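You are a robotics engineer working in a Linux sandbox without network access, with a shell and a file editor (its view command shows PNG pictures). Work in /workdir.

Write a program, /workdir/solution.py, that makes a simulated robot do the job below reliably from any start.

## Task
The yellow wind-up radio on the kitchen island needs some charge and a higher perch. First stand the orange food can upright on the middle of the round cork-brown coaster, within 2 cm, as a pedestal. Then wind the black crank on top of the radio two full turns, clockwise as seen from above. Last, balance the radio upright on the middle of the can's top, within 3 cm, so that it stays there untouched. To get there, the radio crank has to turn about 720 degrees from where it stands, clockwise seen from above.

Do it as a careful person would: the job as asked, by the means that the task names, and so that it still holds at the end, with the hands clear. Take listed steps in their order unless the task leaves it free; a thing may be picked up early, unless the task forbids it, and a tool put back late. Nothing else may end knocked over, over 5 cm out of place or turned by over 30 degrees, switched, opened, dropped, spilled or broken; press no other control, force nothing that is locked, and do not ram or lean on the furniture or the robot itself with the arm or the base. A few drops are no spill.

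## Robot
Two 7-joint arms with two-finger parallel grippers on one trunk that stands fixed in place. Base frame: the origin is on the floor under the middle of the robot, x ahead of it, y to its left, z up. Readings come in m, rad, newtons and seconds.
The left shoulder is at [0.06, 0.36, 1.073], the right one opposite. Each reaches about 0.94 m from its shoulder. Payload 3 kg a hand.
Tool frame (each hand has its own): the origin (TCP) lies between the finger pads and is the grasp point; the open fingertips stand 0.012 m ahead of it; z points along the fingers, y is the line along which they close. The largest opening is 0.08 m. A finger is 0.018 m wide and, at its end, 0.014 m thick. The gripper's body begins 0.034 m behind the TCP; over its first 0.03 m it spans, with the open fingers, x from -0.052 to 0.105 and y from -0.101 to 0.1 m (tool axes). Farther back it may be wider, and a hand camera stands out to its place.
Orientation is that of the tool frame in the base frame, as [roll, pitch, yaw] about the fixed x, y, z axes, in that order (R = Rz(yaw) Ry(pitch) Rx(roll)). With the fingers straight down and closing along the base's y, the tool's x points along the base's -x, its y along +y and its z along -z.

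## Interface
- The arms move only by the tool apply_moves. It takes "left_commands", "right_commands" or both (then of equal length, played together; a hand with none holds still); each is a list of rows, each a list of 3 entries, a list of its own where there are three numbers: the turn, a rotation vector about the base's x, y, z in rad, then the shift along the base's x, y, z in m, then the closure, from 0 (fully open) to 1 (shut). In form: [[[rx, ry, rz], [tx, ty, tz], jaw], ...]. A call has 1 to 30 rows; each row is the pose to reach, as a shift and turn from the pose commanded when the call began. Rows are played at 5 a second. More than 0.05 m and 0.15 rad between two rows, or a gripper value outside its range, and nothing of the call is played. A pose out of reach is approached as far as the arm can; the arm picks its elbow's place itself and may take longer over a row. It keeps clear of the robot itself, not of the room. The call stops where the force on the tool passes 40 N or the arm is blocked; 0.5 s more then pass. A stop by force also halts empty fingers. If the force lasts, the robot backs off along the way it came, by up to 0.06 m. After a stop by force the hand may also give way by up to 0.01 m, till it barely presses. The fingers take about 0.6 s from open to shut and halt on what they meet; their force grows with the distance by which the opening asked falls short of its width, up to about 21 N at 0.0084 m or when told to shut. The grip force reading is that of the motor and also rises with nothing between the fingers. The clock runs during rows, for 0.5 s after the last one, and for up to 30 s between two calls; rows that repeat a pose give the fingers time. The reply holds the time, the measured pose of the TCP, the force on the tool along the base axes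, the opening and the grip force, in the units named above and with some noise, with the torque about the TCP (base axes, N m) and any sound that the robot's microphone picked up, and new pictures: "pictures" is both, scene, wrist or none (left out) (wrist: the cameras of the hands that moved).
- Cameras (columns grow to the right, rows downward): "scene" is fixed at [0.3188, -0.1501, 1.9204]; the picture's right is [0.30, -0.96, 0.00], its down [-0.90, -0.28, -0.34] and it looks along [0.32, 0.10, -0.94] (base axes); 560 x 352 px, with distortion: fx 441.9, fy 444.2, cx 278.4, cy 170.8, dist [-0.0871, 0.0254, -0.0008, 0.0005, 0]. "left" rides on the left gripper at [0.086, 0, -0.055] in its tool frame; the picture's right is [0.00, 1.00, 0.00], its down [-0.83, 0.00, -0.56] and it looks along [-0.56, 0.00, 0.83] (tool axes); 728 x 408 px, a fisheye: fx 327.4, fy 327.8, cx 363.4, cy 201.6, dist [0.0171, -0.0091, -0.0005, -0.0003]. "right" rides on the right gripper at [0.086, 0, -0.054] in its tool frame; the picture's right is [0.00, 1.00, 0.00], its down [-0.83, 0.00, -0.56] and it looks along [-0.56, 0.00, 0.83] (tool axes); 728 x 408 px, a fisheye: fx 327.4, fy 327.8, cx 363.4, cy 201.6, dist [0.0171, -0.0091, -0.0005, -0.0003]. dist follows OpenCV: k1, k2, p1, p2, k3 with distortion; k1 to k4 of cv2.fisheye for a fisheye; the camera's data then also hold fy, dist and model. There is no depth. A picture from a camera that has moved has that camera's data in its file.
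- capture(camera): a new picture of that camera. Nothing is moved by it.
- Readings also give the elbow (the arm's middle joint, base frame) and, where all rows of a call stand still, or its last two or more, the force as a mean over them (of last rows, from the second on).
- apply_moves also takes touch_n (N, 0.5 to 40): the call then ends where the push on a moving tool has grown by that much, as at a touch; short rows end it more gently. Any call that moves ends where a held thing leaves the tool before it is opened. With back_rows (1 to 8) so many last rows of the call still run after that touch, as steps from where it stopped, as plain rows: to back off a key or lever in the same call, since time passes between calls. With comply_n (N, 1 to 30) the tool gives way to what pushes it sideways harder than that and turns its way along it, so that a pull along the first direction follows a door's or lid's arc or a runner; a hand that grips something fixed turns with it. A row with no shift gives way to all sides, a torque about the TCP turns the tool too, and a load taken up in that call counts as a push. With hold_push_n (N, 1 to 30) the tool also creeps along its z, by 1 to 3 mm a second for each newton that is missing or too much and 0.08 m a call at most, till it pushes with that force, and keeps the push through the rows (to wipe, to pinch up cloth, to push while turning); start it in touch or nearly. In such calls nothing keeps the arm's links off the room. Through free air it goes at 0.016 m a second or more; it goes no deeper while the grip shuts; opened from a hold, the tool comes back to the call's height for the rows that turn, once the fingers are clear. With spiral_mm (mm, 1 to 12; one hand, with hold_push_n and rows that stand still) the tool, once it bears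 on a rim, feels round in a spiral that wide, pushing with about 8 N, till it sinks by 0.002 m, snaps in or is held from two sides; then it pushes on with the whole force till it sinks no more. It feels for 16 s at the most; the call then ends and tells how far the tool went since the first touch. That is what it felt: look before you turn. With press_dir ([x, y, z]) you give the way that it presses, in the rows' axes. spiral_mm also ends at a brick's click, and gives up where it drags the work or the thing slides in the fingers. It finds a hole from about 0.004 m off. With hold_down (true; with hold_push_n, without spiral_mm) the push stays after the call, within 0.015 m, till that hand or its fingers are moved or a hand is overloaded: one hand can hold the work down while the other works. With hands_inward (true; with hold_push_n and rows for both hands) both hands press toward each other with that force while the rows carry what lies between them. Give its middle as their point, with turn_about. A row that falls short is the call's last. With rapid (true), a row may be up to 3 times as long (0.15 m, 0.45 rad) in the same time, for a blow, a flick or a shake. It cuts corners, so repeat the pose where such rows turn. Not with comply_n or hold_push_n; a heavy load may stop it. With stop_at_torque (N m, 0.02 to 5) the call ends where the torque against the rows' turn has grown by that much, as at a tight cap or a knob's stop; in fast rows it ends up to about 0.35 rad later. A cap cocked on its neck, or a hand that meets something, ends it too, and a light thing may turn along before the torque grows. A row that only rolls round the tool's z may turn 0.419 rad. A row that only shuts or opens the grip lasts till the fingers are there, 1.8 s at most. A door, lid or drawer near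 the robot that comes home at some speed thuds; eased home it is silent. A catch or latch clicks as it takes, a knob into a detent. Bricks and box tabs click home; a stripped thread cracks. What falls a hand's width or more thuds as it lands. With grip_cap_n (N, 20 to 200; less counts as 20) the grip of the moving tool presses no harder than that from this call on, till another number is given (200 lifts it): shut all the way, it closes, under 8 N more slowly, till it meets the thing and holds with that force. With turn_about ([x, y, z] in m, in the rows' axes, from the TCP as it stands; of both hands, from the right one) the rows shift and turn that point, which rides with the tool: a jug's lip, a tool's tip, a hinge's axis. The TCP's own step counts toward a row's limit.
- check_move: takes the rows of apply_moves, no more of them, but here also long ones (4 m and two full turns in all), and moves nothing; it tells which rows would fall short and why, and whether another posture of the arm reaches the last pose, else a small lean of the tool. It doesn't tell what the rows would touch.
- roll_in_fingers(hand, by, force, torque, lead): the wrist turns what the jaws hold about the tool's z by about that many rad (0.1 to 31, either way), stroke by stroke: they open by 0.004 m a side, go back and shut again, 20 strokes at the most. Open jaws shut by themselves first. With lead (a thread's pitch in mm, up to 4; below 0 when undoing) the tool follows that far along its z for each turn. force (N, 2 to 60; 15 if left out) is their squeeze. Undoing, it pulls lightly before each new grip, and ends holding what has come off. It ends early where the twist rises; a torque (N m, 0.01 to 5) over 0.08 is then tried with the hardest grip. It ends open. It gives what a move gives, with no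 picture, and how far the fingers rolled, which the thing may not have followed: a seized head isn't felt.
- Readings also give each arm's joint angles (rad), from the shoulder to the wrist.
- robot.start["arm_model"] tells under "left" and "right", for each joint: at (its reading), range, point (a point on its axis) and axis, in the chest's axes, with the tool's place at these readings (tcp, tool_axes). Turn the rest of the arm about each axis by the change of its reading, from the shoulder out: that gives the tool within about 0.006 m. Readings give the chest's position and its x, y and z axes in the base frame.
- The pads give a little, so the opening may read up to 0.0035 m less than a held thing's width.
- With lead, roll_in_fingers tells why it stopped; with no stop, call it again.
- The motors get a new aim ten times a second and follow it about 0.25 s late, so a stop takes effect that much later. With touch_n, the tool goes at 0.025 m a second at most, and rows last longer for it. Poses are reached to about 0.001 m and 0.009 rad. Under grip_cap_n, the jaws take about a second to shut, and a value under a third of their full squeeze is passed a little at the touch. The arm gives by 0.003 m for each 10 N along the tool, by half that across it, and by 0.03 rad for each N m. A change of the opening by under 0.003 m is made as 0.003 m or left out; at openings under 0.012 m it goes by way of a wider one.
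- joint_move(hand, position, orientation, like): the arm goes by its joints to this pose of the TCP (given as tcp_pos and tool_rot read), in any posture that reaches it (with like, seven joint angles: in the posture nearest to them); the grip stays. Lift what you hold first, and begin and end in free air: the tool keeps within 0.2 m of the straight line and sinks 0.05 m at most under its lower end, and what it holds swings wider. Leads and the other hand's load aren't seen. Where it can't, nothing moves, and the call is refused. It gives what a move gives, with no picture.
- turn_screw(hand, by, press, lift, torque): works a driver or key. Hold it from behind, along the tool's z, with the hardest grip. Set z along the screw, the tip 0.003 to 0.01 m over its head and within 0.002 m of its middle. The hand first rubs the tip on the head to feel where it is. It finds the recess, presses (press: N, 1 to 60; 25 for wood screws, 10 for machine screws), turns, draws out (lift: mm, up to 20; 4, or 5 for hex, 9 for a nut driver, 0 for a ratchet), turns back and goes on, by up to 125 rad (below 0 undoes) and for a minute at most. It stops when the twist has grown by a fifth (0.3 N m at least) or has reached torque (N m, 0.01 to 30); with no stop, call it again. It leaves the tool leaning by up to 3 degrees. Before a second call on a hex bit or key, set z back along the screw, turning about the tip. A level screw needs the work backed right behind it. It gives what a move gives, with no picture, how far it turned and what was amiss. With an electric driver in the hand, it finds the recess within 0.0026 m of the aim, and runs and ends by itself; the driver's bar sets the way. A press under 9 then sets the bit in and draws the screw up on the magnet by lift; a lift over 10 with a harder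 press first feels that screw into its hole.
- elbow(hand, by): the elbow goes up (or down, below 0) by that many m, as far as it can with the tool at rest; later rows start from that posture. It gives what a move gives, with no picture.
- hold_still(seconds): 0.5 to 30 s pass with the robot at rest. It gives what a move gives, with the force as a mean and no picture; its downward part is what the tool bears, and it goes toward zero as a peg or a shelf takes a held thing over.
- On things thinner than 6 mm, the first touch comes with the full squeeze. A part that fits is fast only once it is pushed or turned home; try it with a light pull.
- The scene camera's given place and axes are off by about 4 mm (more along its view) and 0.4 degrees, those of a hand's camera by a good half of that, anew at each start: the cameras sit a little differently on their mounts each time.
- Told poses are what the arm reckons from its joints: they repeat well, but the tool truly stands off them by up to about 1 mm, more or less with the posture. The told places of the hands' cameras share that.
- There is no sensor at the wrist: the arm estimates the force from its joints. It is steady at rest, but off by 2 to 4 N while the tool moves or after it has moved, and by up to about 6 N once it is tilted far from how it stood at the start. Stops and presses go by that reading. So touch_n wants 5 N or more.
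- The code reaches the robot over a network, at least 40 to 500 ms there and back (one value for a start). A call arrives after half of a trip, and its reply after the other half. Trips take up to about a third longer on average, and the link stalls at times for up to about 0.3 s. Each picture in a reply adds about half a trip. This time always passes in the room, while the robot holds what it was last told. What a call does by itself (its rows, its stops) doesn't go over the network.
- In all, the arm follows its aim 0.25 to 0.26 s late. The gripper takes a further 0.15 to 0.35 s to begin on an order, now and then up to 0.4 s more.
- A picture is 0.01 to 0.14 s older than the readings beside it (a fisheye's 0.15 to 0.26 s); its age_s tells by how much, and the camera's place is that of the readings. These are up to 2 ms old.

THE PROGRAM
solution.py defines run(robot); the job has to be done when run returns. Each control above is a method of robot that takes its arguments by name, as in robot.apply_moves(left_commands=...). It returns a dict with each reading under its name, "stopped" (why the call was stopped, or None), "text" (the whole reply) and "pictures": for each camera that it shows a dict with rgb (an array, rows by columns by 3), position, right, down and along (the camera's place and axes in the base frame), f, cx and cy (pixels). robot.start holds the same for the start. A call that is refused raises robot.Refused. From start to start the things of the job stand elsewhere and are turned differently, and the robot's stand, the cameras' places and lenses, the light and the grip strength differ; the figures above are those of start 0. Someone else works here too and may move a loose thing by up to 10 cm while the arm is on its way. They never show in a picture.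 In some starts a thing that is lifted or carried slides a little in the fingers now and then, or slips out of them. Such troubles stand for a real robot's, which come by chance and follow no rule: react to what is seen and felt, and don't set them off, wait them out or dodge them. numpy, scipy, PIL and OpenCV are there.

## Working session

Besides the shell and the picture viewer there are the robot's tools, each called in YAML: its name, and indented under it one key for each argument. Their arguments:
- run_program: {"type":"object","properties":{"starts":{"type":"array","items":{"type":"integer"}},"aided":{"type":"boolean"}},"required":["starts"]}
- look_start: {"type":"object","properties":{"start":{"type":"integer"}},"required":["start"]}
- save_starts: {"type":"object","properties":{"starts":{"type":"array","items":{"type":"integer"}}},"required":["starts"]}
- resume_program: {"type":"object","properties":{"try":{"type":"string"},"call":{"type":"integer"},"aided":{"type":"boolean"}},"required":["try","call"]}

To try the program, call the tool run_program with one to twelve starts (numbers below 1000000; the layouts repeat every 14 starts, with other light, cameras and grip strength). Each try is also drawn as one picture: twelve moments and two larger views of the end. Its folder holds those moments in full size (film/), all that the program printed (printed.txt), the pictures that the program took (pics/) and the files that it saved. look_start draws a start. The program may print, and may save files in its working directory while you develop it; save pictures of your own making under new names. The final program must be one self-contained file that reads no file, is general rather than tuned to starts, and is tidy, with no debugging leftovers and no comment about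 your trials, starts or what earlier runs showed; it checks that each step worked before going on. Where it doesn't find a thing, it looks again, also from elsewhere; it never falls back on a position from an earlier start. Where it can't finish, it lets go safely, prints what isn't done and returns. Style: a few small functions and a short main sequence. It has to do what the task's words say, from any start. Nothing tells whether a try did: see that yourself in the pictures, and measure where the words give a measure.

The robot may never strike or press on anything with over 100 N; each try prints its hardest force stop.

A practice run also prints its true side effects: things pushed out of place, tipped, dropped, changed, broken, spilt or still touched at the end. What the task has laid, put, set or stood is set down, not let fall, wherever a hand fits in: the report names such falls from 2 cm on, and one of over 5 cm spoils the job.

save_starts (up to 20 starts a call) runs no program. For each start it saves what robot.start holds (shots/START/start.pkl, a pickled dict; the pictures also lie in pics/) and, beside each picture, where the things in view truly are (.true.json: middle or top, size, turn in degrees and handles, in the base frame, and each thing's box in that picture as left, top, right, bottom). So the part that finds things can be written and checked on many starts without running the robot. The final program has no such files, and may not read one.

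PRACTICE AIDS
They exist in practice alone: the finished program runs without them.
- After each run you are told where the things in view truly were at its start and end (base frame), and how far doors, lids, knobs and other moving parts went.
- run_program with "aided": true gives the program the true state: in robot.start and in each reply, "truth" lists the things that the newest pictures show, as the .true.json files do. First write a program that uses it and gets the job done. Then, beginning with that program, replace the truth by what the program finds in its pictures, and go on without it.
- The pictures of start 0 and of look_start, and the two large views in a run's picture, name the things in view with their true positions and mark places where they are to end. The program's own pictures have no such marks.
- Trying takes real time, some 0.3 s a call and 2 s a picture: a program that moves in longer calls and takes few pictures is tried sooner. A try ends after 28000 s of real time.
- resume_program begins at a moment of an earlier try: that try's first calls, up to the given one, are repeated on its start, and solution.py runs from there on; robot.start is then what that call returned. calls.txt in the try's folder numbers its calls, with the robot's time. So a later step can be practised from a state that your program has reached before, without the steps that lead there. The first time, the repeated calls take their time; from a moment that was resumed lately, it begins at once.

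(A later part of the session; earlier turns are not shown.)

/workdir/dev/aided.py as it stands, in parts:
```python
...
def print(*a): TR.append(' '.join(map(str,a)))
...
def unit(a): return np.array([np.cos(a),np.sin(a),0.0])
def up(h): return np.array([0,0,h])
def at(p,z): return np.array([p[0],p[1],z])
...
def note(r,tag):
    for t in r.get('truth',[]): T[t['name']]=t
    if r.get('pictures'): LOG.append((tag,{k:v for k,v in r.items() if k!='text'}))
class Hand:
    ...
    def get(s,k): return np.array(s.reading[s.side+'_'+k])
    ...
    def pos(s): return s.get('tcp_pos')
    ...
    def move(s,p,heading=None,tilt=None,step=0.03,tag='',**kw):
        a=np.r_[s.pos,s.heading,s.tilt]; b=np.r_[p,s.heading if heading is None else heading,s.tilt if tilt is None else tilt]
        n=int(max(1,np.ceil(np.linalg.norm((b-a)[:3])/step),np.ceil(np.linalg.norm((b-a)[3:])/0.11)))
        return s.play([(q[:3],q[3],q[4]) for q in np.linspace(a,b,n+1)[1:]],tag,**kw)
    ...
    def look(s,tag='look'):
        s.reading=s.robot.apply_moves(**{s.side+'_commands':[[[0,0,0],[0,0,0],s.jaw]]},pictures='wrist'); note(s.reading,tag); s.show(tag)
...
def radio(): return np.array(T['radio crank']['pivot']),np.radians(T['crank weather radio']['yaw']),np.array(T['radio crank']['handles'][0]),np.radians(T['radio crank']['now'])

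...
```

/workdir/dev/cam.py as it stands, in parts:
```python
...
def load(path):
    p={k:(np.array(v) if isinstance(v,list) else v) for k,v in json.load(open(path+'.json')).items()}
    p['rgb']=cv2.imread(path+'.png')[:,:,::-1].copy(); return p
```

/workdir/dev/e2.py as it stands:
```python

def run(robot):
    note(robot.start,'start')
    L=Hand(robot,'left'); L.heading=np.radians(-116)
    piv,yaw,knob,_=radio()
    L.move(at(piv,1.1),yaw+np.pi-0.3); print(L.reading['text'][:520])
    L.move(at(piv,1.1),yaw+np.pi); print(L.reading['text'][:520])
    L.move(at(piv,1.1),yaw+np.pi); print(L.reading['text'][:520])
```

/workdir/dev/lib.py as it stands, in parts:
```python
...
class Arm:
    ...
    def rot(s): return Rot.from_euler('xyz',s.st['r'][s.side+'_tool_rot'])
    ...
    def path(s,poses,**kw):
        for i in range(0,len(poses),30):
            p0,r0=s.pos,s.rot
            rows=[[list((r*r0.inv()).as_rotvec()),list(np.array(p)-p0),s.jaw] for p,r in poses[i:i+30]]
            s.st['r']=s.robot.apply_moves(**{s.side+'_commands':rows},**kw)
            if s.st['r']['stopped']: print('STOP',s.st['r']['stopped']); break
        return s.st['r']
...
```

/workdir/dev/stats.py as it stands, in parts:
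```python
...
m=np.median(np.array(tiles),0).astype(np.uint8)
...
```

View /workdir/dev/v.png

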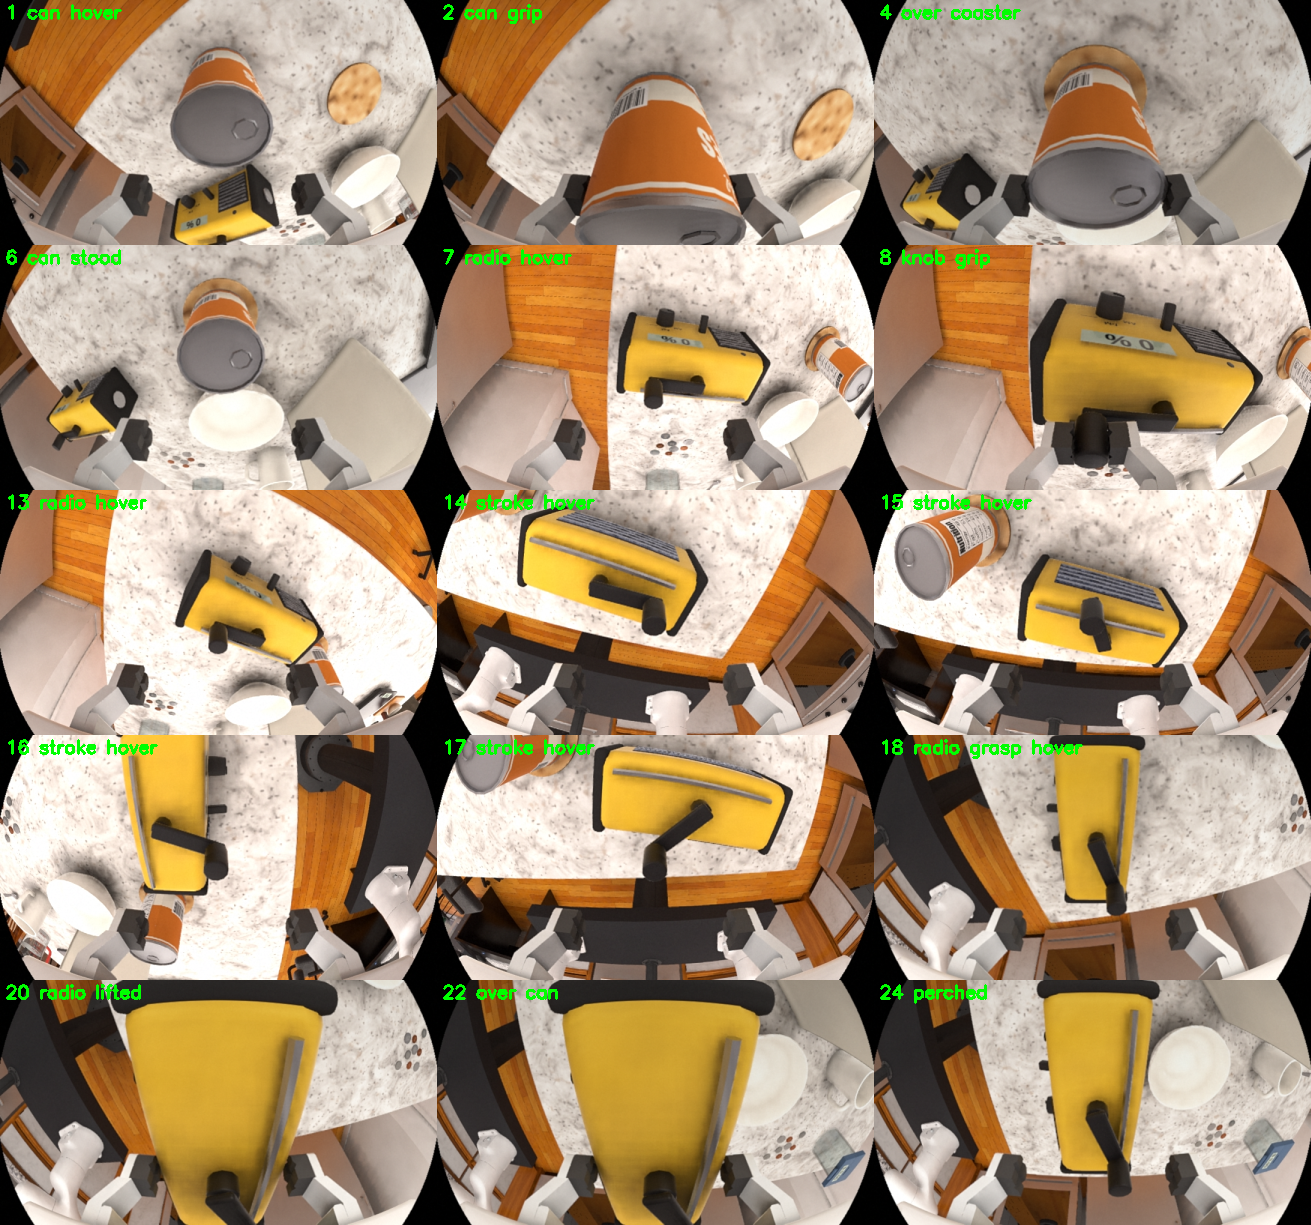

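```bash
cd /workdir; for s in 0 1 2 3 5 11; do echo "== $s"; grep -E "can grip|can lifted|over coaster| set |radio grip|radio lifted|over can" runs/010_start$s/trace.txt | grep -v STOP | sed -E 's/ co\[[^ ]+ [^ ]+ [^ ]+//' | cut -c1-170; done; grep -h "grip_force" runs/010_start*/printed.txt | head -3; python - <<'E'
import pickle
for s in (0,1,2,3,5,11):
    L=pickle.load(open(f'/workdir/runs/010_start{s}/log.pkl','rb'))
    print(s,[(t,max(r['left_grip_force'],r['right_grip_force'])) for t,r in L if 'grip' in t or 'lifted' in t])
E
```

```text
== 0
11.3 l can grip [ 0.592 -0.058  0.998]  F [-0.1  0.9  1.5] w 0.0735  can[0.592, -0.059, 0.965],148.0,0 ra[0.77, -0.193, 0.958],-90.0,0 cr-0.0
14.2 l can lifted [ 0.592 -0.058  1.028]  F [ 0.3  0.2 -6.1] w 0.0722  can[0.594, -0.061, 0.974],141.0,0 ra[0.77, -0.193, 0.958],-90.0,0 cr-0.0
17.7 l over coaster [0.726 0.085 1.031]  F [0.2 2.5 2.9] w 0.0719  can[0.728, 0.084, 0.971],157.0,0 ra[0.77, -0.193, 0.958],-90.0,0 cr-0.0
19.7 l set [0.725 0.086 1.031]  err39.9 F [-0.4  0.  -0.6] w 0.0719  can[0.726, 0.085, 0.971],157.0,0 ra[0.77, -0.193, 0.958],-90.0,0 cr-0.0
155.1 l radio grip [ 0.648 -0.087  1.   ]  F [-3.5  1.8  1. ] w 0.0701  can[0.727, 0.085, 0.971],157.0,0 ra[0.648, -0.084, 0.958],-103.0,0 cr698.9
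158.6 l radio lifted [ 0.648 -0.088  1.135]  F [ 0.4  0.8 -8.5] w 0.0698  can[0.727, 0.085, 0.971],157.0,0 ra[0.648, -0.085, 1.089],-103.0,0 cr698.9
162.2 l over can [0.727 0.086 1.135]  F [ 0.  -0.2 -8. ] w 0.0698  can[0.727, 0.085, 0.971],157.0,0 ra[0.726, 0.089, 1.089],-90.0,0 cr698.9
164.2 l set [0.728 0.085 1.12 ]  err30.5 F [-0.5 -0.9 -5.8] w 0.0698  can[0.727, 0.085, 0.971],157.0,0 ra[0.727, 0.088, 1.074],-90.0,0 cr698.9
== 1
11.6 l can grip [0.722 0.134 0.998]  F [-0.2 -1.9  1.6] w 0.0721  can[0.722, 0.134, 0.965],32.0,0 ra[0.771, -0.182, 0.958],-90.0,0 cr-0.0
13.8 l can lifted [0.722 0.135 1.028]  F [-0.2 -1.1 -4.8] w 0.0721  can[0.722, 0.134, 0.995],32.0,1 ra[0.771, -0.182, 0.958],-90.0,0 cr-0.0
16.9 l over coaster [0.567 0.068 1.028]  F [ 0.6 -0.4 -3.7] w 0.0721  can[0.567, 0.068, 0.995],22.0,0 ra[0.771, -0.182, 0.958],-90.0,0 cr-0.0
20.2 l set [0.567 0.07  1.004]  err16.3 F [ 0.6  0.3 -2.3] w 0.0721  can[0.568, 0.069, 0.971],22.0,0 ra[0.771, -0.182, 0.958],-90.0,0 cr-0.0
== 2
12.7 r can grip [ 0.614 -0.154  0.998]  F [ 1.8 -1.4  0.1] w 0.0725  can[0.615, -0.154, 0.965],-7.0,0 ra[0.764, -0.233, 0.958],-90.0,0 cr-0.0
15.1 r can lifted [ 0.615 -0.154  1.028]  F [ 0.9 -0.8 -5.3] w 0.0725  can[0.615, -0.154, 0.995],-7.0,0 ra[0.764, -0.233, 0.958],-90.0,0 cr-0.0
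18.4 r over coaster [0.608 0.022 1.029]  F [ 0.1 -2.6 -4.4] w 0.0725  can[0.608, 0.023, 0.996],7.0,0 ra[0.764, -0.233, 0.958],-90.0,0 cr-0.0
21.8 r set [0.608 0.022 1.004]  err15.7 F [ 1.   0.1 -1.3] w 0.0725  can[0.609, 0.022, 0.971],7.0,0 ra[0.764, -0.233, 0.958],-90.0,0 cr-0.0
133.0 r radio grip [ 0.761 -0.236  1.   ]  F [-0.7  0.   1.4] w 0.0699  can[0.609, 0.022, 0.971],7.0,0 ra[0.761, -0.234, 0.958],-101.0,0 cr697.7
136.6 r radio lifted [ 0.762 -0.236  1.134]  F [ 0.6 -1.  -6.6] w 0.0699  can[0.609, 0.022, 0.971],7.0,0 ra[0.762, -0.234, 1.092],-101.0,0 cr697.7
141.2 r over can [0.609 0.023 1.135]  F [ 0.   0.1 -6.6] w 0.0699  can[0.609, 0.022, 0.971],7.0,0 ra[0.609, 0.024, 1.093],-91.0,0 cr697.7
143.6 r set [0.609 0.022 1.116]  err26.1 F [ 0.4  0.7 -5.9] w 0.0699  can[0.609, 0.022, 0.971],7.0,0 ra[0.609, 0.024, 1.074],-91.0,0 cr697.7
== 3
11.4 l can grip [ 0.655 -0.134  1.033]  F [-1.5 -0.5 -0.7] w 0.0  can[0.66, -0.069, 0.965],55.0,0 ra[0.767, -0.221, 0.958],-90.0,0 cr-0.0
14.0 l can lifted [ 0.655 -0.134  1.063]  F [-0.4 -0.1 -0.2] w 0.0  can[0.66, -0.069, 0.965],55.0,0 ra[0.767, -0.221, 0.958],-90.0,0 cr-0.0
26.1 l can grip [ 0.66  -0.069  0.998]  F [-2.3 -2.   0. ] w 0.0741  can[0.66, -0.069, 0.965],55.0,0 ra[0.767, -0.221, 0.958],-90.0,0 cr-0.0
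28.7 l can lifted [ 0.661 -0.068  1.029]  F [-1.1 -0.7 -5.9] w 0.0741  can[0.661, -0.068, 0.995],55.0,1 ra[0.767, -0.221, 0.958],-90.0,0 cr-0.0
33.8 l over coaster [0.758 0.254 1.028]  F [-2.1 -1.6 -3.9] w 0.0741  can[0.758, 0.254, 0.995],82.0,1 ra[0.767, -0.221, 0.958],-90.0,0 cr-0.0
37.5 l set [0.759 0.254 1.004]  err16.1 F [-0.8 -0.1 -3.8] w 0.0741  can[0.759, 0.254, 0.971],82.0,0 ra[0.767, -0.221, 0.958],-90.0,0 cr-0.0
177.2 l radio grip [ 0.633 -0.115  1.   ]  F [-1.3 -2.  -0.7] w 0.0698  can[0.759, 0.254, 0.971],82.0,0 ra[0.632, -0.112, 0.958],-82.0,0 cr681.3
181.0 l radio lifted [ 0.634 -0.115  1.135]  F [-1.4 -1.4 -8.5] w 0.0698  can[0.759, 0.254, 0.971],82.0,0 ra[0.633, -0.112, 1.093],-82.0,0 cr681.3
187.0 l over can [0.759 0.254 1.134]  F [-2.6 -0.6 -8.9] w 0.0698  can[0.759, 0.254, 0.971],82.0,0 ra[0.759, 0.257, 1.093],-90.0,0 cr681.3
189.4 l set [0.759 0.254 1.116]  err26.4 F [-1.9 -0.8 -5.9] w 0.0698  can[0.758, 0.254, 0.971],82.0,0 ra[0.759, 0.257, 1.074],-90.0,0 cr681.3
== 5
11.6 l can grip [0.696 0.159 0.998]  F [-0.3  0.3 -0.2] w 0.0734  can[0.697, 0.159, 0.965],-89.0,0 ra[0.887, -0.122, 0.958],-90.0,0 cr-0.0
14.5 l can lifted [0.696 0.159 1.026]  F [ 0.2  0.3 -5.4] w 0.072  can[0.694, 0.16, 0.97],-94.0,0 ra[0.887, -0.122, 0.958],-90.0,0 cr-0.0
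17.4 l over coaster [0.575 0.196 1.028]  F [ 0.5  1.3 -3.1] w 0.072  can[0.572, 0.197, 0.971],-95.0,0 ra[0.887, -0.122, 0.958],-90.0,0 cr-0.0
19.3 l set [0.576 0.195 1.028]  err40.0 F [-0.1  0.6 -2.8] w 0.072  can[0.574, 0.196, 0.971],-95.0,0 ra[0.887, -0.122, 0.958],-90.0,0 cr-0.0
152.9 l radio grip [ 0.689 -0.024  1.   ]  F [1.8 0.1 0.4] w 0.07  can[0.574, 0.196, 0.971],-95.0,0 ra[0.689, -0.021, 0.958],-73.0,0 cr671.8
156.4 l radio lifted [ 0.69  -0.024  1.134]  F [ 0.6 -1.  -8.6] w 0.07  can[0.574, 0.196, 0.971],-95.0,0 ra[0.69, -0.021, 1.092],-73.0,0 cr671.8
160.5 l over can [0.574 0.196 1.134]  F [ 2.  -0.3 -8.4] w 0.07  can[0.574, 0.196, 0.971],-95.0,0 ra[0.573, 0.199, 1.092],-90.0,0 cr671.8
162.6 l set [0.574 0.196 1.116]  err26.6 F [ 0.7  0.8 -5.5] w 0.07  can[0.574, 0.196, 0.971],-95.0,0 ra[0.574, 0.199, 1.074],-90.0,0 cr671.8
== 11
13.2 r can grip [ 0.748 -0.044  0.998]  F [-0.4 -1.3  2.8] w 0.0738  can[0.747, -0.044, 0.965],-36.0,0 ra[0.861, -0.149, 0.958],-90.0,0 cr-0.0
15.7 r can lifted [ 0.748 -0.044  1.028]  F [-0.9  0.2 -3.3] w 0.0738  can[0.747, -0.043, 0.995],-36.0,0 ra[0.861, -0.149, 0.958],-90.0,0 cr-0.0
19.6 r over coaster [0.65  0.133 1.028]  F [ 0.5  0.4 -3.4] w 0.0738  can[0.65, 0.133, 0.995],-21.0,0 ra[0.861, -0.149, 0.958],-90.0,0 cr-0.0
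23.1 r set [0.65  0.133 1.004]  err16.3 F [ 1.  -1.9 -0.4] w 0.0738  can[0.65, 0.133, 0.971],-21.0,0 ra[0.861, -0.149, 0.958],-90.0,0 cr-0.0
156.9 l radio grip [ 0.691 -0.023  0.999]  F [-2.4 -1.6  1.3] w 0.07  can[0.65, 0.133, 0.971],-20.0,0 ra[0.69, -0.021, 0.958],-74.0,0 cr667.2
160.6 l radio lifted [ 0.691 -0.023  1.134]  F [ 0.  -2.7 -7.8] w 0.07  can[0.65, 0.133, 0.971],-20.0,0 ra[0.69, -0.021, 1.093],-74.0,0 cr667.2
164.1 l over can [0.65  0.133 1.134]  F [ 0.6 -1.4 -7.8] w 0.07  can[0.65, 0.133, 0.971],-20.0,0 ra[0.65, 0.135, 1.093],-90.0,0 cr667.2
166.5 l set [0.65  0.133 1.115]  err25.8 F [-1.3 -0.5 -6.5] w 0.07  can[0.65, 0.133, 0.971],-20.0,0 ra[0.65, 0.135, 1.074],-90.0,0 cr667.2
0 [('can grip', 21.1), ('can lifted', 21.7), ('knob grip', 20.6), ('radio grip', 20.6), ('radio lifted', 21.2)]
1 [('can grip', 33.2), ('can lifted', 32.4)]
2 [('can grip', 43.8), ('can lifted', 44.0), ('radio grip', 44.2), ('radio lifted', 44.3)]
3 [('can grip', 25.3), ('can lifted', 25.6), ('can grip', 31.8), ('can lifted', 31.6), ('knob grip', 32.0), ('radio grip', 31.9), ('radio lifted', 32.2)]
5 [('can grip', 31.9), ('can lifted', 32.0), ('knob grip', 32.6), ('radio grip', 31.2), ('radio lifted', 32.0)]
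11 [('can grip', 36.8), ('can lifted', 37.0), ('knob grip', 36.8), ('radio grip', 36.9), ('radio lifted', 37.0)]
```

```bash
cd /workdir; python - <<'E'
s=open('dev/aided.py').read().split('def stand_can')[0]
s+='''
def run(robot):
    note(robot.start,'start'); R=Hand(robot,'right')
    piv,yaw,knob,_=radio()
    try:
      R.move(at(piv,1.12),0,0); R.look('x'); piv,yaw,knob,_=radio()
      for hd,sg in ((yaw,1),(yaw+np.pi,-1)):
        for off,lean in ((0,0),(0.006,0),(0.012,0),(0,8),(0,16),(0.005,10),(0,24)):
            piv,yaw,knob,_=radio(); g=at(piv,1.0)-off*unit(yaw)
            R.move(at(R.pos,1.05)); R.move(g+up(0.05),hd,sg*np.radians(lean)); R.move(g+up(0.012))
            R.move(g-up(0.03),step=0.003,touch_n=5,pictures='wrist')
            print('RES',sg,off,lean,R.pos.round(4),R.get('contact_force'),radio()[0],T['radio crank']['now'])
      R.move(at(R.pos,1.1))
    finally:
        open('trace.txt','w').write('\\n'.join(TR))
'''
open('solution.py','w').write(s)
E
```

```text
(no output)
```

run_program:
  starts: [2]
  aided: true

```text
start 2: the program ran to its end; ended at 71 s after 59 calls; force stops 14, the hardest at 67 N; side effects: none; picture: runs/011_start2/film.png
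truly, at the start (base frame, m): peaches can middle [0.615, -0.154, 0.965], turned -7.0 degrees; coaster middle [0.608, 0.022, 0.913], turned 152.0 degrees; radio crank middle [0.764, -0.267, 1.021], turned to -0.0 degrees (shut 0.0, open 360.0); crank weather radio middle [0.764, -0.233, 0.958], turned -90.0 degrees; radio band dial middle [0.72, -0.275, 0.94], turned to 0.0 degrees (shut 0.0, open 120.0); radio switch middle [0.72, -0.227, 0.943], turned to -0.0 degrees (shut 0.0, open 30.0); cereal bowl middle [0.88, 0.05, 0.941], turned 180.0 degrees; white paper bag middle [0.94, 0.24, 0.999]
truly, at the end (base frame, m): peaches can middle [0.615, -0.154, 0.965], turned -7.0 degrees; coaster middle [0.608, 0.022, 0.913], turned 152.0 degrees; radio crank middle [0.791, -0.243, 1.021], turned to -76.2 degrees (shut 0.0, open 360.0); crank weather radio middle [0.76, -0.233, 0.958], turned -90.0 degrees; radio switch middle [0.716, -0.227, 0.943], turned to -0.0 degrees (shut 0.0, open 30.0); radio band dial middle [0.716, -0.275, 0.94], turned to 0.0 degrees (shut 0.0, open 120.0); nickel coin middle [0.998, -0.181, 0.911], turned -92.0 degrees; nickel coin middle [1.026, -0.16, 0.911], turned 162.0 degrees; quarter coin middle [1.016, -0.123, 0.911], turned -179.0 degrees; penny coin middle [1.039, -0.186, 0.911], turned -160.0 degrees; cereal bowl middle [0.88, 0.05, 0.941], turned 180.0 degrees; quarter coin middle [1.05, -0.15, 0.911], turned 128.0 degrees; penny coin middle [1.043, -0.126, 0.911], turned 147.0 degrees; quarter coin middle [1.071, -0.193, 0.911], turned -126.0 degrees; penny coin middle [1.072, -0.158, 0.911], turned 94.0 degrees; nickel coin middle [1.08, -0.114, 0.911], turned -145.0 degrees
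truly, parts that move: radio crank turns from 0 (shut) to 360 (open) degrees: -0 at the start, -97.6 to 107.3 on the way, -76.2 at the end; radio band dial turns from 0 (shut) to 120 (open) degrees: 0 at the start, 0 to 0 on the way, 0 at the end; radio switch turns from 0 (shut) to 30 (open) degrees: -0 at the start, -0 to -0 on the way, -0 at the end; island right drawer slides from 0 (shut) to 390 (open) mm: 0 at the start, 0 to 0 on the way, 0 at the end; coin bank lid turns from 0 (shut) to 90 (open) degrees: -0 at the start, -0 to -0 on the way, -0 at the end
```

```bash
cd /workdir; grep RES runs/011_start2/trace.txt
```

```text
RES 1 0 0 [ 0.765  -0.2375  1.0544] [ 0.7 -0.7  3.1] [ 0.764 -0.235  1.01 ] 88.1
RES 1 0.006 0 [ 0.7652 -0.2309  1.0551] [ 0.6 -0.7  5.6] [ 0.764 -0.235  1.01 ] 97.8
RES 1 0.012 0 [ 0.765  -0.2242  1.0546] [ 1.2 -0.7  2.8] [ 0.764 -0.235  1.01 ] 107.0
RES 1 0 8 [ 0.7635 -0.2333  1.0562] [-0.5 -1.2  6.4] [ 0.764 -0.235  1.01 ] 94.4
RES 1 0 16 [ 0.7642 -0.234   1.0565] [-1.8  0.4  5.3] [ 0.764 -0.235  1.01 ] 91.8
RES 1 0.005 10 [ 0.7643 -0.2313  1.0556] [ 1.6 -1.1  4.7] [ 0.765 -0.235  1.01 ] 98.5
RES 1 0 24 [ 0.7636 -0.2326  1.0569] [-1.5  0.6  5.7] [ 0.765 -0.235  1.01 ] 91.3
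RES -1 0 0 [ 0.7716 -0.2349  1.0535] [-0.9  0.1  2.8] [ 0.766 -0.235  1.01 ] -84.2
RES -1 0.006 0 [ 0.7712 -0.2291  1.0534] [-0.7  1.1  3.2] [ 0.765 -0.235  1.01 ] -90.3
RES -1 0.012 0 [ 0.7708 -0.2229  1.0532] [-1.3 -1.   4. ] [ 0.765 -0.235  1.01 ] -97.6
RES -1 0 8 [ 0.7708 -0.2339  1.0535] [-1.2  0.   5.5] [ 0.765 -0.235  1.01 ] -85.1
RES -1 0 16 [ 0.7695 -0.2332  1.0534] [-1.   1.3  4.6] [ 0.763 -0.235  1.01 ] -82.9
RES -1 0.005 10 [ 0.7681 -0.2293  1.0541] [-1.1 -0.6  7.9] [ 0.761 -0.235  1.01 ] -88.1
RES -1 0 24 [ 0.7658 -0.2336  1.052 ] [0.  1.6 4.2] [ 0.76  -0.235  1.01 ] -76.3
```

```bash
cd /workdir; sed -i 's/R.move(at(R.pos,1.05)); R.move(g+up(0.05),hd/R.move(at(R.pos,1.08)); R.move(g+up(0.08),hd/' solution.py; grep -n "1.08" solution.py
```

```text
78:            R.move(at(R.pos,1.08)); R.move(g+up(0.08),hd,sg*np.radians(lean)); R.move(g+up(0.012))
```

run_program:
  starts: [2]
  aided: true

```text
start 2: the program ran to its end; ended at 107 s after 59 calls; force stops 0; side effects: none; picture: runs/012_start2/film.png
truly, at the start (base frame, m): peaches can middle [0.615, -0.154, 0.965], turned -7.0 degrees; coaster middle [0.608, 0.022, 0.913], turned 152.0 degrees; radio crank middle [0.764, -0.267, 1.021], turned to -0.0 degrees (shut 0.0, open 360.0); crank weather radio middle [0.764, -0.233, 0.958], turned -90.0 degrees; radio band dial middle [0.72, -0.275, 0.94], turned to 0.0 degrees (shut 0.0, open 120.0); radio switch middle [0.72, -0.227, 0.943], turned to -0.0 degrees (shut 0.0, open 30.0); cereal bowl middle [0.88, 0.05, 0.941], turned 180.0 degrees; white paper bag middle [0.94, 0.24, 0.999]
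truly, at the end (base frame, m): peaches can middle [0.615, -0.154, 0.965], turned -7.0 degrees; coaster middle [0.608, 0.022, 0.913], turned 152.0 degrees; radio crank middle [0.764, -0.267, 1.021], turned to -0.3 degrees (shut 0.0, open 360.0); crank weather radio middle [0.764, -0.233, 0.958], turned -90.0 degrees; radio switch middle [0.72, -0.227, 0.943], turned to -0.0 degrees (shut 0.0, open 30.0); radio band dial middle [0.72, -0.275, 0.94], turned to 0.0 degrees (shut 0.0, open 120.0); nickel coin middle [0.998, -0.181, 0.911], turned -92.0 degrees; nickel coin middle [1.026, -0.16, 0.911], turned 162.0 degrees; quarter coin middle [1.016, -0.123, 0.911], turned -179.0 degrees; penny coin middle [1.039, -0.186, 0.911], turned -160.0 degrees; cereal bowl middle [0.88, 0.05, 0.941], turned 180.0 degrees; quarter coin middle [1.05, -0.15, 0.911], turned 128.0 degrees; penny coin middle [1.043, -0.126, 0.911], turned 147.0 degrees; quarter coin middle [1.071, -0.193, 0.911], turned -126.0 degrees; penny coin middle [1.072, -0.158, 0.911], turned 94.0 degrees; nickel coin middle [1.08, -0.114, 0.911], turned -145.0 degrees
truly, parts that move: radio crank turns from 0 (shut) to 360 (open) degrees: -0 at the start, -0.3 to -0 on the way, -0.3 at the end; radio band dial turns from 0 (shut) to 120 (open) degrees: 0 at the start, 0 to 0 on the way, 0 at the end; radio switch turns from 0 (shut) to 30 (open) degrees: -0 at the start, -0 to -0 on the way, -0 at the end; island right drawer slides from 0 (shut) to 390 (open) mm: 0 at the start, 0 to 0 on the way, 0 at the end; coin bank lid turns from 0 (shut) to 90 (open) degrees: -0 at the start, -0 to -0 on the way, -0 at the end
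```

```bash
cd /workdir; grep RES runs/012_start2/trace.txt
```

```text
RES 1 0 0 [ 0.7641 -0.2346  0.997 ] [-0.1 -0.3  1.9] [ 0.764 -0.235  1.01 ] -0.1
RES 1 0.006 0 [ 0.7642 -0.2288  0.9974] [0.7 0.6 1.5] [ 0.764 -0.235  1.01 ] -0.1
RES 1 0.012 0 [ 0.7649 -0.2225  0.9822] [-1. -1.  1.] [ 0.764 -0.235  1.01 ] -0.1
RES 1 0 8 [ 0.7648 -0.2351  0.9912] [-0.1 -0.1  1.9] [ 0.764 -0.235  1.01 ] -0.3
RES 1 0 16 [ 0.7643 -0.2352  0.9824] [-1.1  0.4  0.6] [ 0.764 -0.235  1.01 ] -0.3
RES 1 0.005 10 [ 0.7642 -0.23    0.9817] [ 1.8 -0.7  1.3] [ 0.764 -0.235  1.01 ] -0.3
RES 1 0 24 [ 0.7641 -0.2342  0.9811] [0.4 1.5 0.6] [ 0.764 -0.235  1.01 ] -0.3
RES -1 0 0 [ 0.7636 -0.235   0.982 ] [-0.3 -2.  -0.5] [ 0.764 -0.235  1.01 ] -0.3
RES -1 0.006 0 [ 0.7645 -0.2286  0.982 ] [1.2 0.5 0.2] [ 0.764 -0.235  1.01 ] -0.3
RES -1 0.012 0 [ 0.764  -0.2229  0.9821] [-0.5 -0.3  0.5] [ 0.764 -0.235  1.01 ] -0.3
RES -1 0 8 [ 0.7636 -0.2347  0.9824] [-0.9  0.6  2. ] [ 0.764 -0.235  1.01 ] -0.3
RES -1 0 16 [ 0.7645 -0.2351  0.9823] [ 0.5 -0.2  1. ] [ 0.764 -0.235  1.01 ] -0.3
RES -1 0.005 10 [ 0.7641 -0.2299  0.9814] [0.5 0.4 1.7] [ 0.764 -0.235  1.01 ] -0.3
RES -1 0 24 [ 0.7645 -0.2349  0.9811] [0.2 0.  2. ] [ 0.764 -0.235  1.01 ] -0.3
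```

```bash
mkdir -p /workdir/dev/old && cd /workdir/dev && mv e1.py e2.py geom2.py lib.py stats.py radio.png scene_a.png scene_b.png wrist.png old/ 2>/dev/null; cat > vis.py <<'E'
from collections import namedtuple
from itertools import product

import cv2
import numpy as np
from scipy.optimize import minimize
from scipy.spatial.transform import Rotation

TABLE = 0.91
OTHER, ORANGE, CORK, YELLOW, BLACK = range(5)
X, Y, Z, YAW, PITCH, CRANK = range(6)
G = dict(bl=0.0765, bw=0.0345, bt=0.093, br=0.011, b0=0.004, pl=0.0855, pw=0.0355, pt=0.091, hr=0.007, a0=0.104, a1=0.11, aw=0.006, ax=0.005,
         kr=0.0085, k1=0.134, cr=0.0365, lr=0.0362, c0=0.0, c1=0.106, cl=0.11, sr=0.05, ref=0.008, gain=0.7)

def box(x, y, z):
    return np.array(list(product(x, y, z)))

def drum(radius, z, x=0.0):
    turn = np.linspace(0, 2 * np.pi, 32, endpoint=False)
    return np.array([[x + radius * np.cos(a), radius * np.sin(a), h] for a in turn for h in z])

def build():
    g = G
    global CAN_PARTS, COASTER_PARTS, BODY, CAPS, HANDLE
    CAN_PARTS = [(ORANGE, drum(g['cr'], (g['c0'], g['c1']))), (OTHER, drum(g['lr'], (g['c1'], g['cl'])))]
    COASTER_PARTS = [(CORK, drum(g['sr'], (0, 0.006)))]
    BODY = np.vstack([box((-g['bl'], g['bl']), (-w, w), (g['b0'], h)) for w, h in ((g['bw'], g['bt']-g['br']), (g['bw']-.3*g['br'], g['bt']-.3*g['br']), (g['bw']-g['br'], g['bt']))])
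    CAPS = [box((s * g['bl'], s * g['pl']), (-g['pw'], g['pw']), (0, g['pt'])) for s in (-1, 1)]
    HANDLE = [drum(g['hr'], (g['bt'], g['a0'])), box((-g['ax'], 0.052), (-g['aw'], g['aw']), (g['a0'], g['a1'])), drum(g['kr'], (g['a1'], g['k1']), 0.048)]
build()

def outline(name, pose, eye):
    turn = Rotation.from_euler('yz', pose[[PITCH, YAW]]).as_matrix()
    if name == 'radio':
        lengthwise = (eye - pose[:3]) @ turn[:, 0]
        caps = [(BLACK, cap) for cap in CAPS[::1 if lengthwise > 0 else -1]]
        parts = [caps[0], (YELLOW, BODY), caps[1]] if abs(lengthwise) > G['bl'] else [*caps, (YELLOW, BODY)]
        wound = Rotation.from_euler('z', -pose[CRANK]).as_matrix()
        parts += [(BLACK, part @ wound.T) for part in HANDLE]
    else:
        parts = CAN_PARTS if name == 'can' else COASTER_PARTS
    return [(colour, part @ turn.T + pose[:3]) for colour, part in parts]

COLOURS = dict(can=[ORANGE], coaster=[CORK], radio=[YELLOW, BLACK])
MIDDLE = dict(can=0.03, coaster=0.006, radio=0.08)
FOCAL, CENTRE, SIZE = 330, np.array([630, 330]), np.array([1260, 560])

class View:
    def __init__(self, picture):
        self.eye = np.array(picture['position'], float)
        self.axes = np.array([picture[axis] for axis in ('right', 'down', 'along')])
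        lens = np.array([[picture['f'], 0, picture['cx']], [0, picture['fy'], picture['cy']], [0, 0, 1]])
        pinhole = np.array([[FOCAL, 0, CENTRE[0]], [0, FOCAL, CENTRE[1]], [0, 0, 1.0]])
        col, row = cv2.fisheye.initUndistortRectifyMap(lens, np.array(picture['dist']), np.eye(3), pinhole, SIZE, cv2.CV_32F)
        x, y = (col - picture['cx']) / picture['f'], (row - picture['cy']) / picture['fy']
        self.clear = (np.hypot(x, y) < 1.08) & (row > 1) & (y < 0.5) & ((y < 0.22) | (abs(x) < 0.3))
        rgb = picture['rgb'].astype('f4') / 255
        _, sat, val = cv2.split(cv2.cvtColor(rgb, cv2.COLOR_RGB2HSV))
        pale = (sat < 0.3) & (val > 0.3)
        low, high = np.percentile(val[pale], [60, 90])
        rgb /= np.median(rgb[pale & (val >= low) & (val <= high)], axis=0)
        self.rgb = cv2.remap(rgb, col, row, cv2.INTER_LINEAR)
        hue, sat, self.shade = cv2.split(cv2.cvtColor(self.rgb, cv2.COLOR_RGB2HSV))
        val = self.shade
        self.colours = np.select([(hue > 40) & (hue < 65) & (sat > 0.4) & (val > 0.35), val < 0.42,
                      (hue > 10) & (hue < 39) & (sat > 0.6), (hue > 28) & (hue < 41) & (sat > 0.28)],
                     [YELLOW, BLACK, ORANGE, CORK], OTHER).astype('u1')

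    def project(self, points):
        local = (points - self.eye) @ self.axes.T
        return FOCAL * local[..., :2] / np.maximum(local[..., 2:], 0.01) + CENTRE

    def sample(self, image, points):
        return cv2.remap(image.astype('f4'), self.project(points).astype('f4'), None, cv2.INTER_LINEAR)

    def draw(self, parts, corner, stride, shape):
        image = np.zeros(shape, 'u1')
        for colour, part in parts:
            pixels = np.rint((self.project(part) - corner) / stride * 16).astype('i4')
            cv2.fillConvexPoly(image, cv2.convexHull(pixels), colour, shift=4)
        return image

    def matcher(self, name, pose, size, margin, cover=(), colours=None):
        points = np.vstack([part for _, part in outline(name, pose, self.eye)])
        pixels = self.project(np.vstack([points + shift for shift in margin * np.vstack([self.axes[:2], -self.axes[:2]])]))
        low, high = np.clip(pixels.min(0), 0, SIZE - 1).astype(int), np.clip(pixels.max(0), 0, SIZE - 1).astype(int) + 1
        stride = int(np.sqrt(np.prod(high - low)) / size) + 1
        window = np.s_[low[1]:high[1]:stride, low[0]:high[0]:stride]
        clear = self.clear[window]
        clear = clear & (self.draw([(1, part) for _, part in cover], low, stride, clear.shape) == 0)
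        seen = self.colours[window][clear]
        def match(pose):
            drawn = self.draw(outline(name, pose, self.eye), low, stride, clear.shape)[clear]
            return np.mean([np.sum((drawn == c) & (seen == c)) / (np.sum((drawn == c) | (seen == c)) + 1) for c in colours or COLOURS[name]])
        match.window = (window, low, stride)
        return match

    def mount_error(self, tcp, rot):
        along, across = np.arange(-0.02, 0.018, 0.0002), np.arange(-0.07, 0.0701, 0.0002)
        grid = np.stack(np.meshgrid(along, across, 0.012), -1)[:, :, 0]
        shade = np.clip(self.sample(self.shade, tcp + grid @ rot.as_matrix().T), 0.3, 0.5)
        mirror = cv2.matchTemplate(shade[:270], shade[:-221:-1][50:].copy(), cv2.TM_CCOEFF_NORMED).ravel()
        edge = np.diff(cv2.GaussianBlur(shade[(abs(across) > 0.045) & (abs(across) < 0.052)], (9, 9), 0).mean(0))
        return np.array([G['gain'] * (along[edge.argmax()] - G['ref']), (mirror.argmax() - 50) * 0.0001, 0])

STEP = np.diag([0.006, 0.006, 0.006, 0.08, 0.06, 0.12])
def refine(match, pose, free):
    simplex = np.vstack([np.zeros(len(free)), np.eye(len(free))])
    best = minimize(lambda q: -match(pose + q @ STEP[free]), simplex[0], method='Nelder-Mead', options=dict(initial_simplex=simplex, xatol=0.02, fatol=1e-3))
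    return pose + best.x @ STEP[free]

def fit(view, name, pose, free=None, cover=()):
    free = free or ([X, Y, YAW, CRANK] if name == 'radio' else [X, Y])
    for size, margin in ((100, 0.04), (260, 0.02)):
        match = view.matcher(name, pose, size, margin, cover)
        if CRANK in free:
            pose = max((pose + STEP[CRANK] * k for k in range(-26, 27)), key=match)
        pose = refine(match, pose, free)
    return pose, match(pose)

def search(view, name, base=TABLE, cover=()):
    grid = np.stack(np.meshgrid(np.arange(0.52, 1.0, 0.015), np.arange(-0.4, 0.5, 0.015), base), -1)[:, :, 0]
    share = cv2.blur(((view.colours == COLOURS[name][0]) & view.clear).astype('f4'), (15, 15))
    likely = (view.sample(share, grid + [0, 0, MIDDLE[name]]) > 0.15) & (view.sample(view.clear, grid) > 0.5)
    yaws = np.arange(0, np.pi, np.pi / 6) if name == 'radio' else [0]
    poses = [np.array([*spot, yaw, 0, 0]) for spot in grid[likely] for yaw in yaws]
    return max(poses, key=lambda pose: view.matcher(name, pose, 40, 0.03, cover, COLOURS[name][:1])(pose), default=None)
E
cat > data.py <<'E'
import pickle,glob,os,json,numpy as np
from scipy.spatial.transform import Rotation as Rot
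def truth_poses(ts):
    T={t['name']:t for t in ts}; P={}
    for n,k in (('peaches can','can'),('coaster','coaster')):
        if n in T: P[k]=np.array([*T[n]['centre'][:2],T[n]['foot_top_z'][0],0,0,0])
    if 'radio crank' in T and 'crank weather radio' in T:
        c,r=T['radio crank'],T['crank weather radio']
        P['radio']=np.array([*c['pivot'][:2],c['pivot'][2]-0.1,np.radians(r['yaw']),0,np.radians(c['now'])])
    return P
def shots(pat='/workdir/runs/0*_start*'):
    for d in sorted(glob.glob(pat)):
        try: L=pickle.load(open(d+'/log.pkl','rb'))
        except FileNotFoundError: continue
        for i,(tag,r) in enumerate(L):
            for c,p in r['pictures'].items():
                if c!='scene': yield d.split('/')[-1],i,tag,c,p,r,truth_poses(r.get('truth',[]))
def starts():
    for i in sorted(int(d) for d in os.listdir('/workdir/shots')):
        s=pickle.load(open(f'/workdir/shots/{i}/start.pkl','rb'))
        P=truth_poses([t for c in ('scene','left','right') for t in json.load(open(f'/workdir/shots/{i}/pics/000_{c}.true.json'))['things']])
        for c in('left','right'): yield i,0,'start',c,s['pictures'][c],s,P
def calibrated(View,items):
    """views with the per-run, per-hand median mount error taken out"""
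    out=[];E={}
    for d,i,tag,c,p,r,P in items:
        v=View(p); rot=Rot.from_euler('xyz',r[c+'_tool_rot'])
        if r[c+'_grip_width']>0.079: E.setdefault((d,c),[]).append(v.mount_error(np.array(r[c+'_tcp_pos']),rot))
        v.eye=v.eye-rot.apply(np.median(E.get((d,c),[[0,0,0]]),0)); v.rot=rot
        if not os.environ.get('RGB'): del v.rgb
        del v.shade
        out.append((d,i,tag,c,v,r,P))
    return out
E
cat > geom.py <<'E'
import vis; from vis import *; from data import *
D=calibrated(View,shots('/workdir/runs/010*'))
S={'radio':[],'can':[],'coaster':[]}
for d,i,tag,c,v,r,P in D:
    for name in {'can hover':['can'],'can stood':['can','coaster'],'radio hover':['radio'],'stroke hover':['radio'],'radio grasp hover':['radio'],'dragged':['radio']}.get(tag,[]):
        if name in P: S[name].append((v.matcher(name,P[name],200,0.02,outline('can',P['can'],v.eye) if name=='coaster' else ()),P[name]))
for name,keys in (('radio','bl bw bt br b0 pl pw pt hr a0 a1 aw ax kr k1'),('can','cr lr c0 c1 cl'),('coaster','sr')):
  for it in range(3):
    for k in keys.split():
        v0=G[k]; sc=[]; ds=np.arange(-3,4)*(0.001 if it<2 else 0.0005)
        for dv in ds: G[k]=v0+dv; build(); sc.append(np.mean([m(p) for m,p in S[name]]))
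        G[k]=round(v0+ds[np.argmax(sc)],4); build()
  print(len(S[name]),max(sc),{k:float(G[k]) for k in keys.split()})
E
time python geom.py; python - <<'E'
import sys; sys.path.insert(0,'/workdir/dev')
from data import *
print({tuple(np.round(s['chest position'],3)) for *_,s,P in starts()})
E
```

```text
40 0.6438675749460421 {'bl': 0.078, 'bw': 0.0315, 'bt': 0.088, 'br': 0.0085, 'b0': 0.0115, 'pl': 0.0875, 'pw': 0.0355, 'pt': 0.0835, 'hr': 0.007, 'a0': 0.101, 'a1': 0.1025, 'aw': 0.007, 'ax': -0.002, 'kr': 0.008, 'k1': 0.1295}
13 0.5157095488549067 {'cr': 0.029, 'lr': 0.0392, 'c0': 0.0075, 'c1': 0.106, 'cl': 0.105}
6 0.8261466458538873 {'sr': 0.05}
{(np.float64(0.0), np.float64(-0.0), np.float64(1.073))}
real	0m10.301s
user	0m8.816s
sys	0m1.771s
```

```bash
cd /workdir/dev; cat > overlay.py <<'E'
import os; os.environ['RGB']='1'
import sys; from vis import *; from data import *
PAL=np.array([[200,200,200],[0,110,255],[120,180,220],[0,255,255],[0,0,0]],'u1')
def tile(v,name,pose,txt=''):
    w,low,st=v.matcher(name,pose,2000,0.025).window
    im=np.clip(v.rgb[w][:,:,::-1]*220,0,255).astype('u1'); cl=PAL[v.colours[w]]
    im[~v.clear[w]]//=2; cl[~v.clear[w]]//=2
    l=v.draw([(c+1,p) for c,p in outline(name,pose,v.eye)],low,1,im.shape[:2])
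    e=cv2.morphologyEx(l,cv2.MORPH_GRADIENT,np.ones((2,2)))>0; im[e]=(255,0,255); cl[e]=(255,0,255)
    k=200/max(im.shape[:2]); out=np.zeros((200,400,3),'u1')
    for j,a in enumerate((im,cl)):
        a=cv2.resize(a,None,fx=k,fy=k,interpolation=cv2.INTER_AREA)[:200,:200]; out[:a.shape[0],j*200:j*200+a.shape[1]]=a
    cv2.putText(out,txt,(2,12),0,.45,(0,200,0),1); return out
def sheet(ims,n=4):
    while len(ims)%n: ims.append(ims[0]*0)
    cv2.imwrite('/workdir/dev/v.png',np.vstack([np.hstack(ims[j:j+n]) for j in range(0,len(ims),n)]))
if __name__=='__main__':
    name=sys.argv[1]; tags=sys.argv[2].split(',')
    D=calibrated(View,[x for x in shots('/workdir/runs/010*') if x[2] in tags])
    sheet([tile(v,name,P[name],f'{d[4:]} {i} {tag}') for d,i,tag,c,v,r,P in D if name in P][:24])
E
python overlay.py can "can hover,can stood,can grip"
```

```text
(no output)
```

View /workdir/dev/v.png

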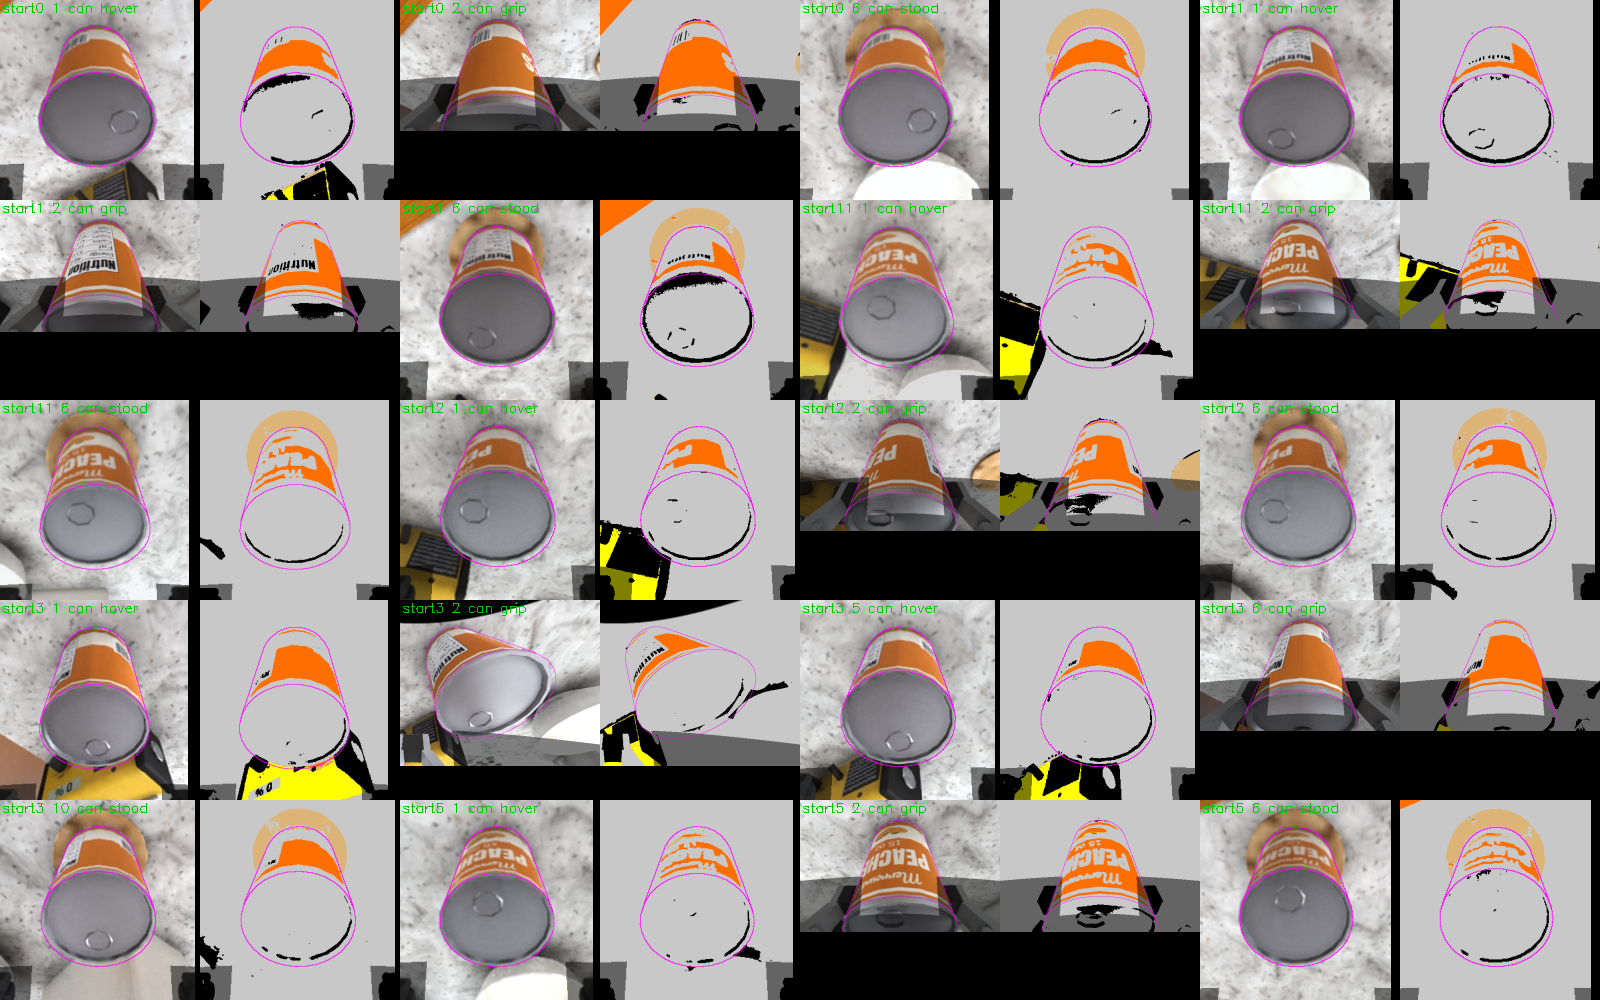

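```bash
cd /workdir/dev; sed -i "s/^G = dict(.*/G = dict(bl=0.078, bw=0.033, bt=0.09, br=0.0085, b0=0.004, pl=0.0875, pw=0.0355, pt=0.087, hr=0.007, a0=0.099, a1=0.105, aw=0.007, ax=0.002,/; s/kr=0.0085, k1=0.134, cr=0.0365, lr=0.0362, c0=0.0, c1=0.106/kr=0.0085, k1=0.131, cr=0.036, lr=0.0365, c0=0.028, c1=0.102/" vis.py; python - <<'E'
from overlay import *
D=calibrated(View,[x for x in shots('/workdir/runs/010*') if x[0][-2:] in('t0','t5','11') and x[2] in ('radio hover','knob grip','stroke hover','radio grasp hover','radio lifted','perched')])
sheet([tile(v,'radio',P['radio'],f'{d[4:]} {i} {tag}') for d,i,tag,c,v,r,P in D if 'radio' in P][:24])
E
```

```text
(no output)
```

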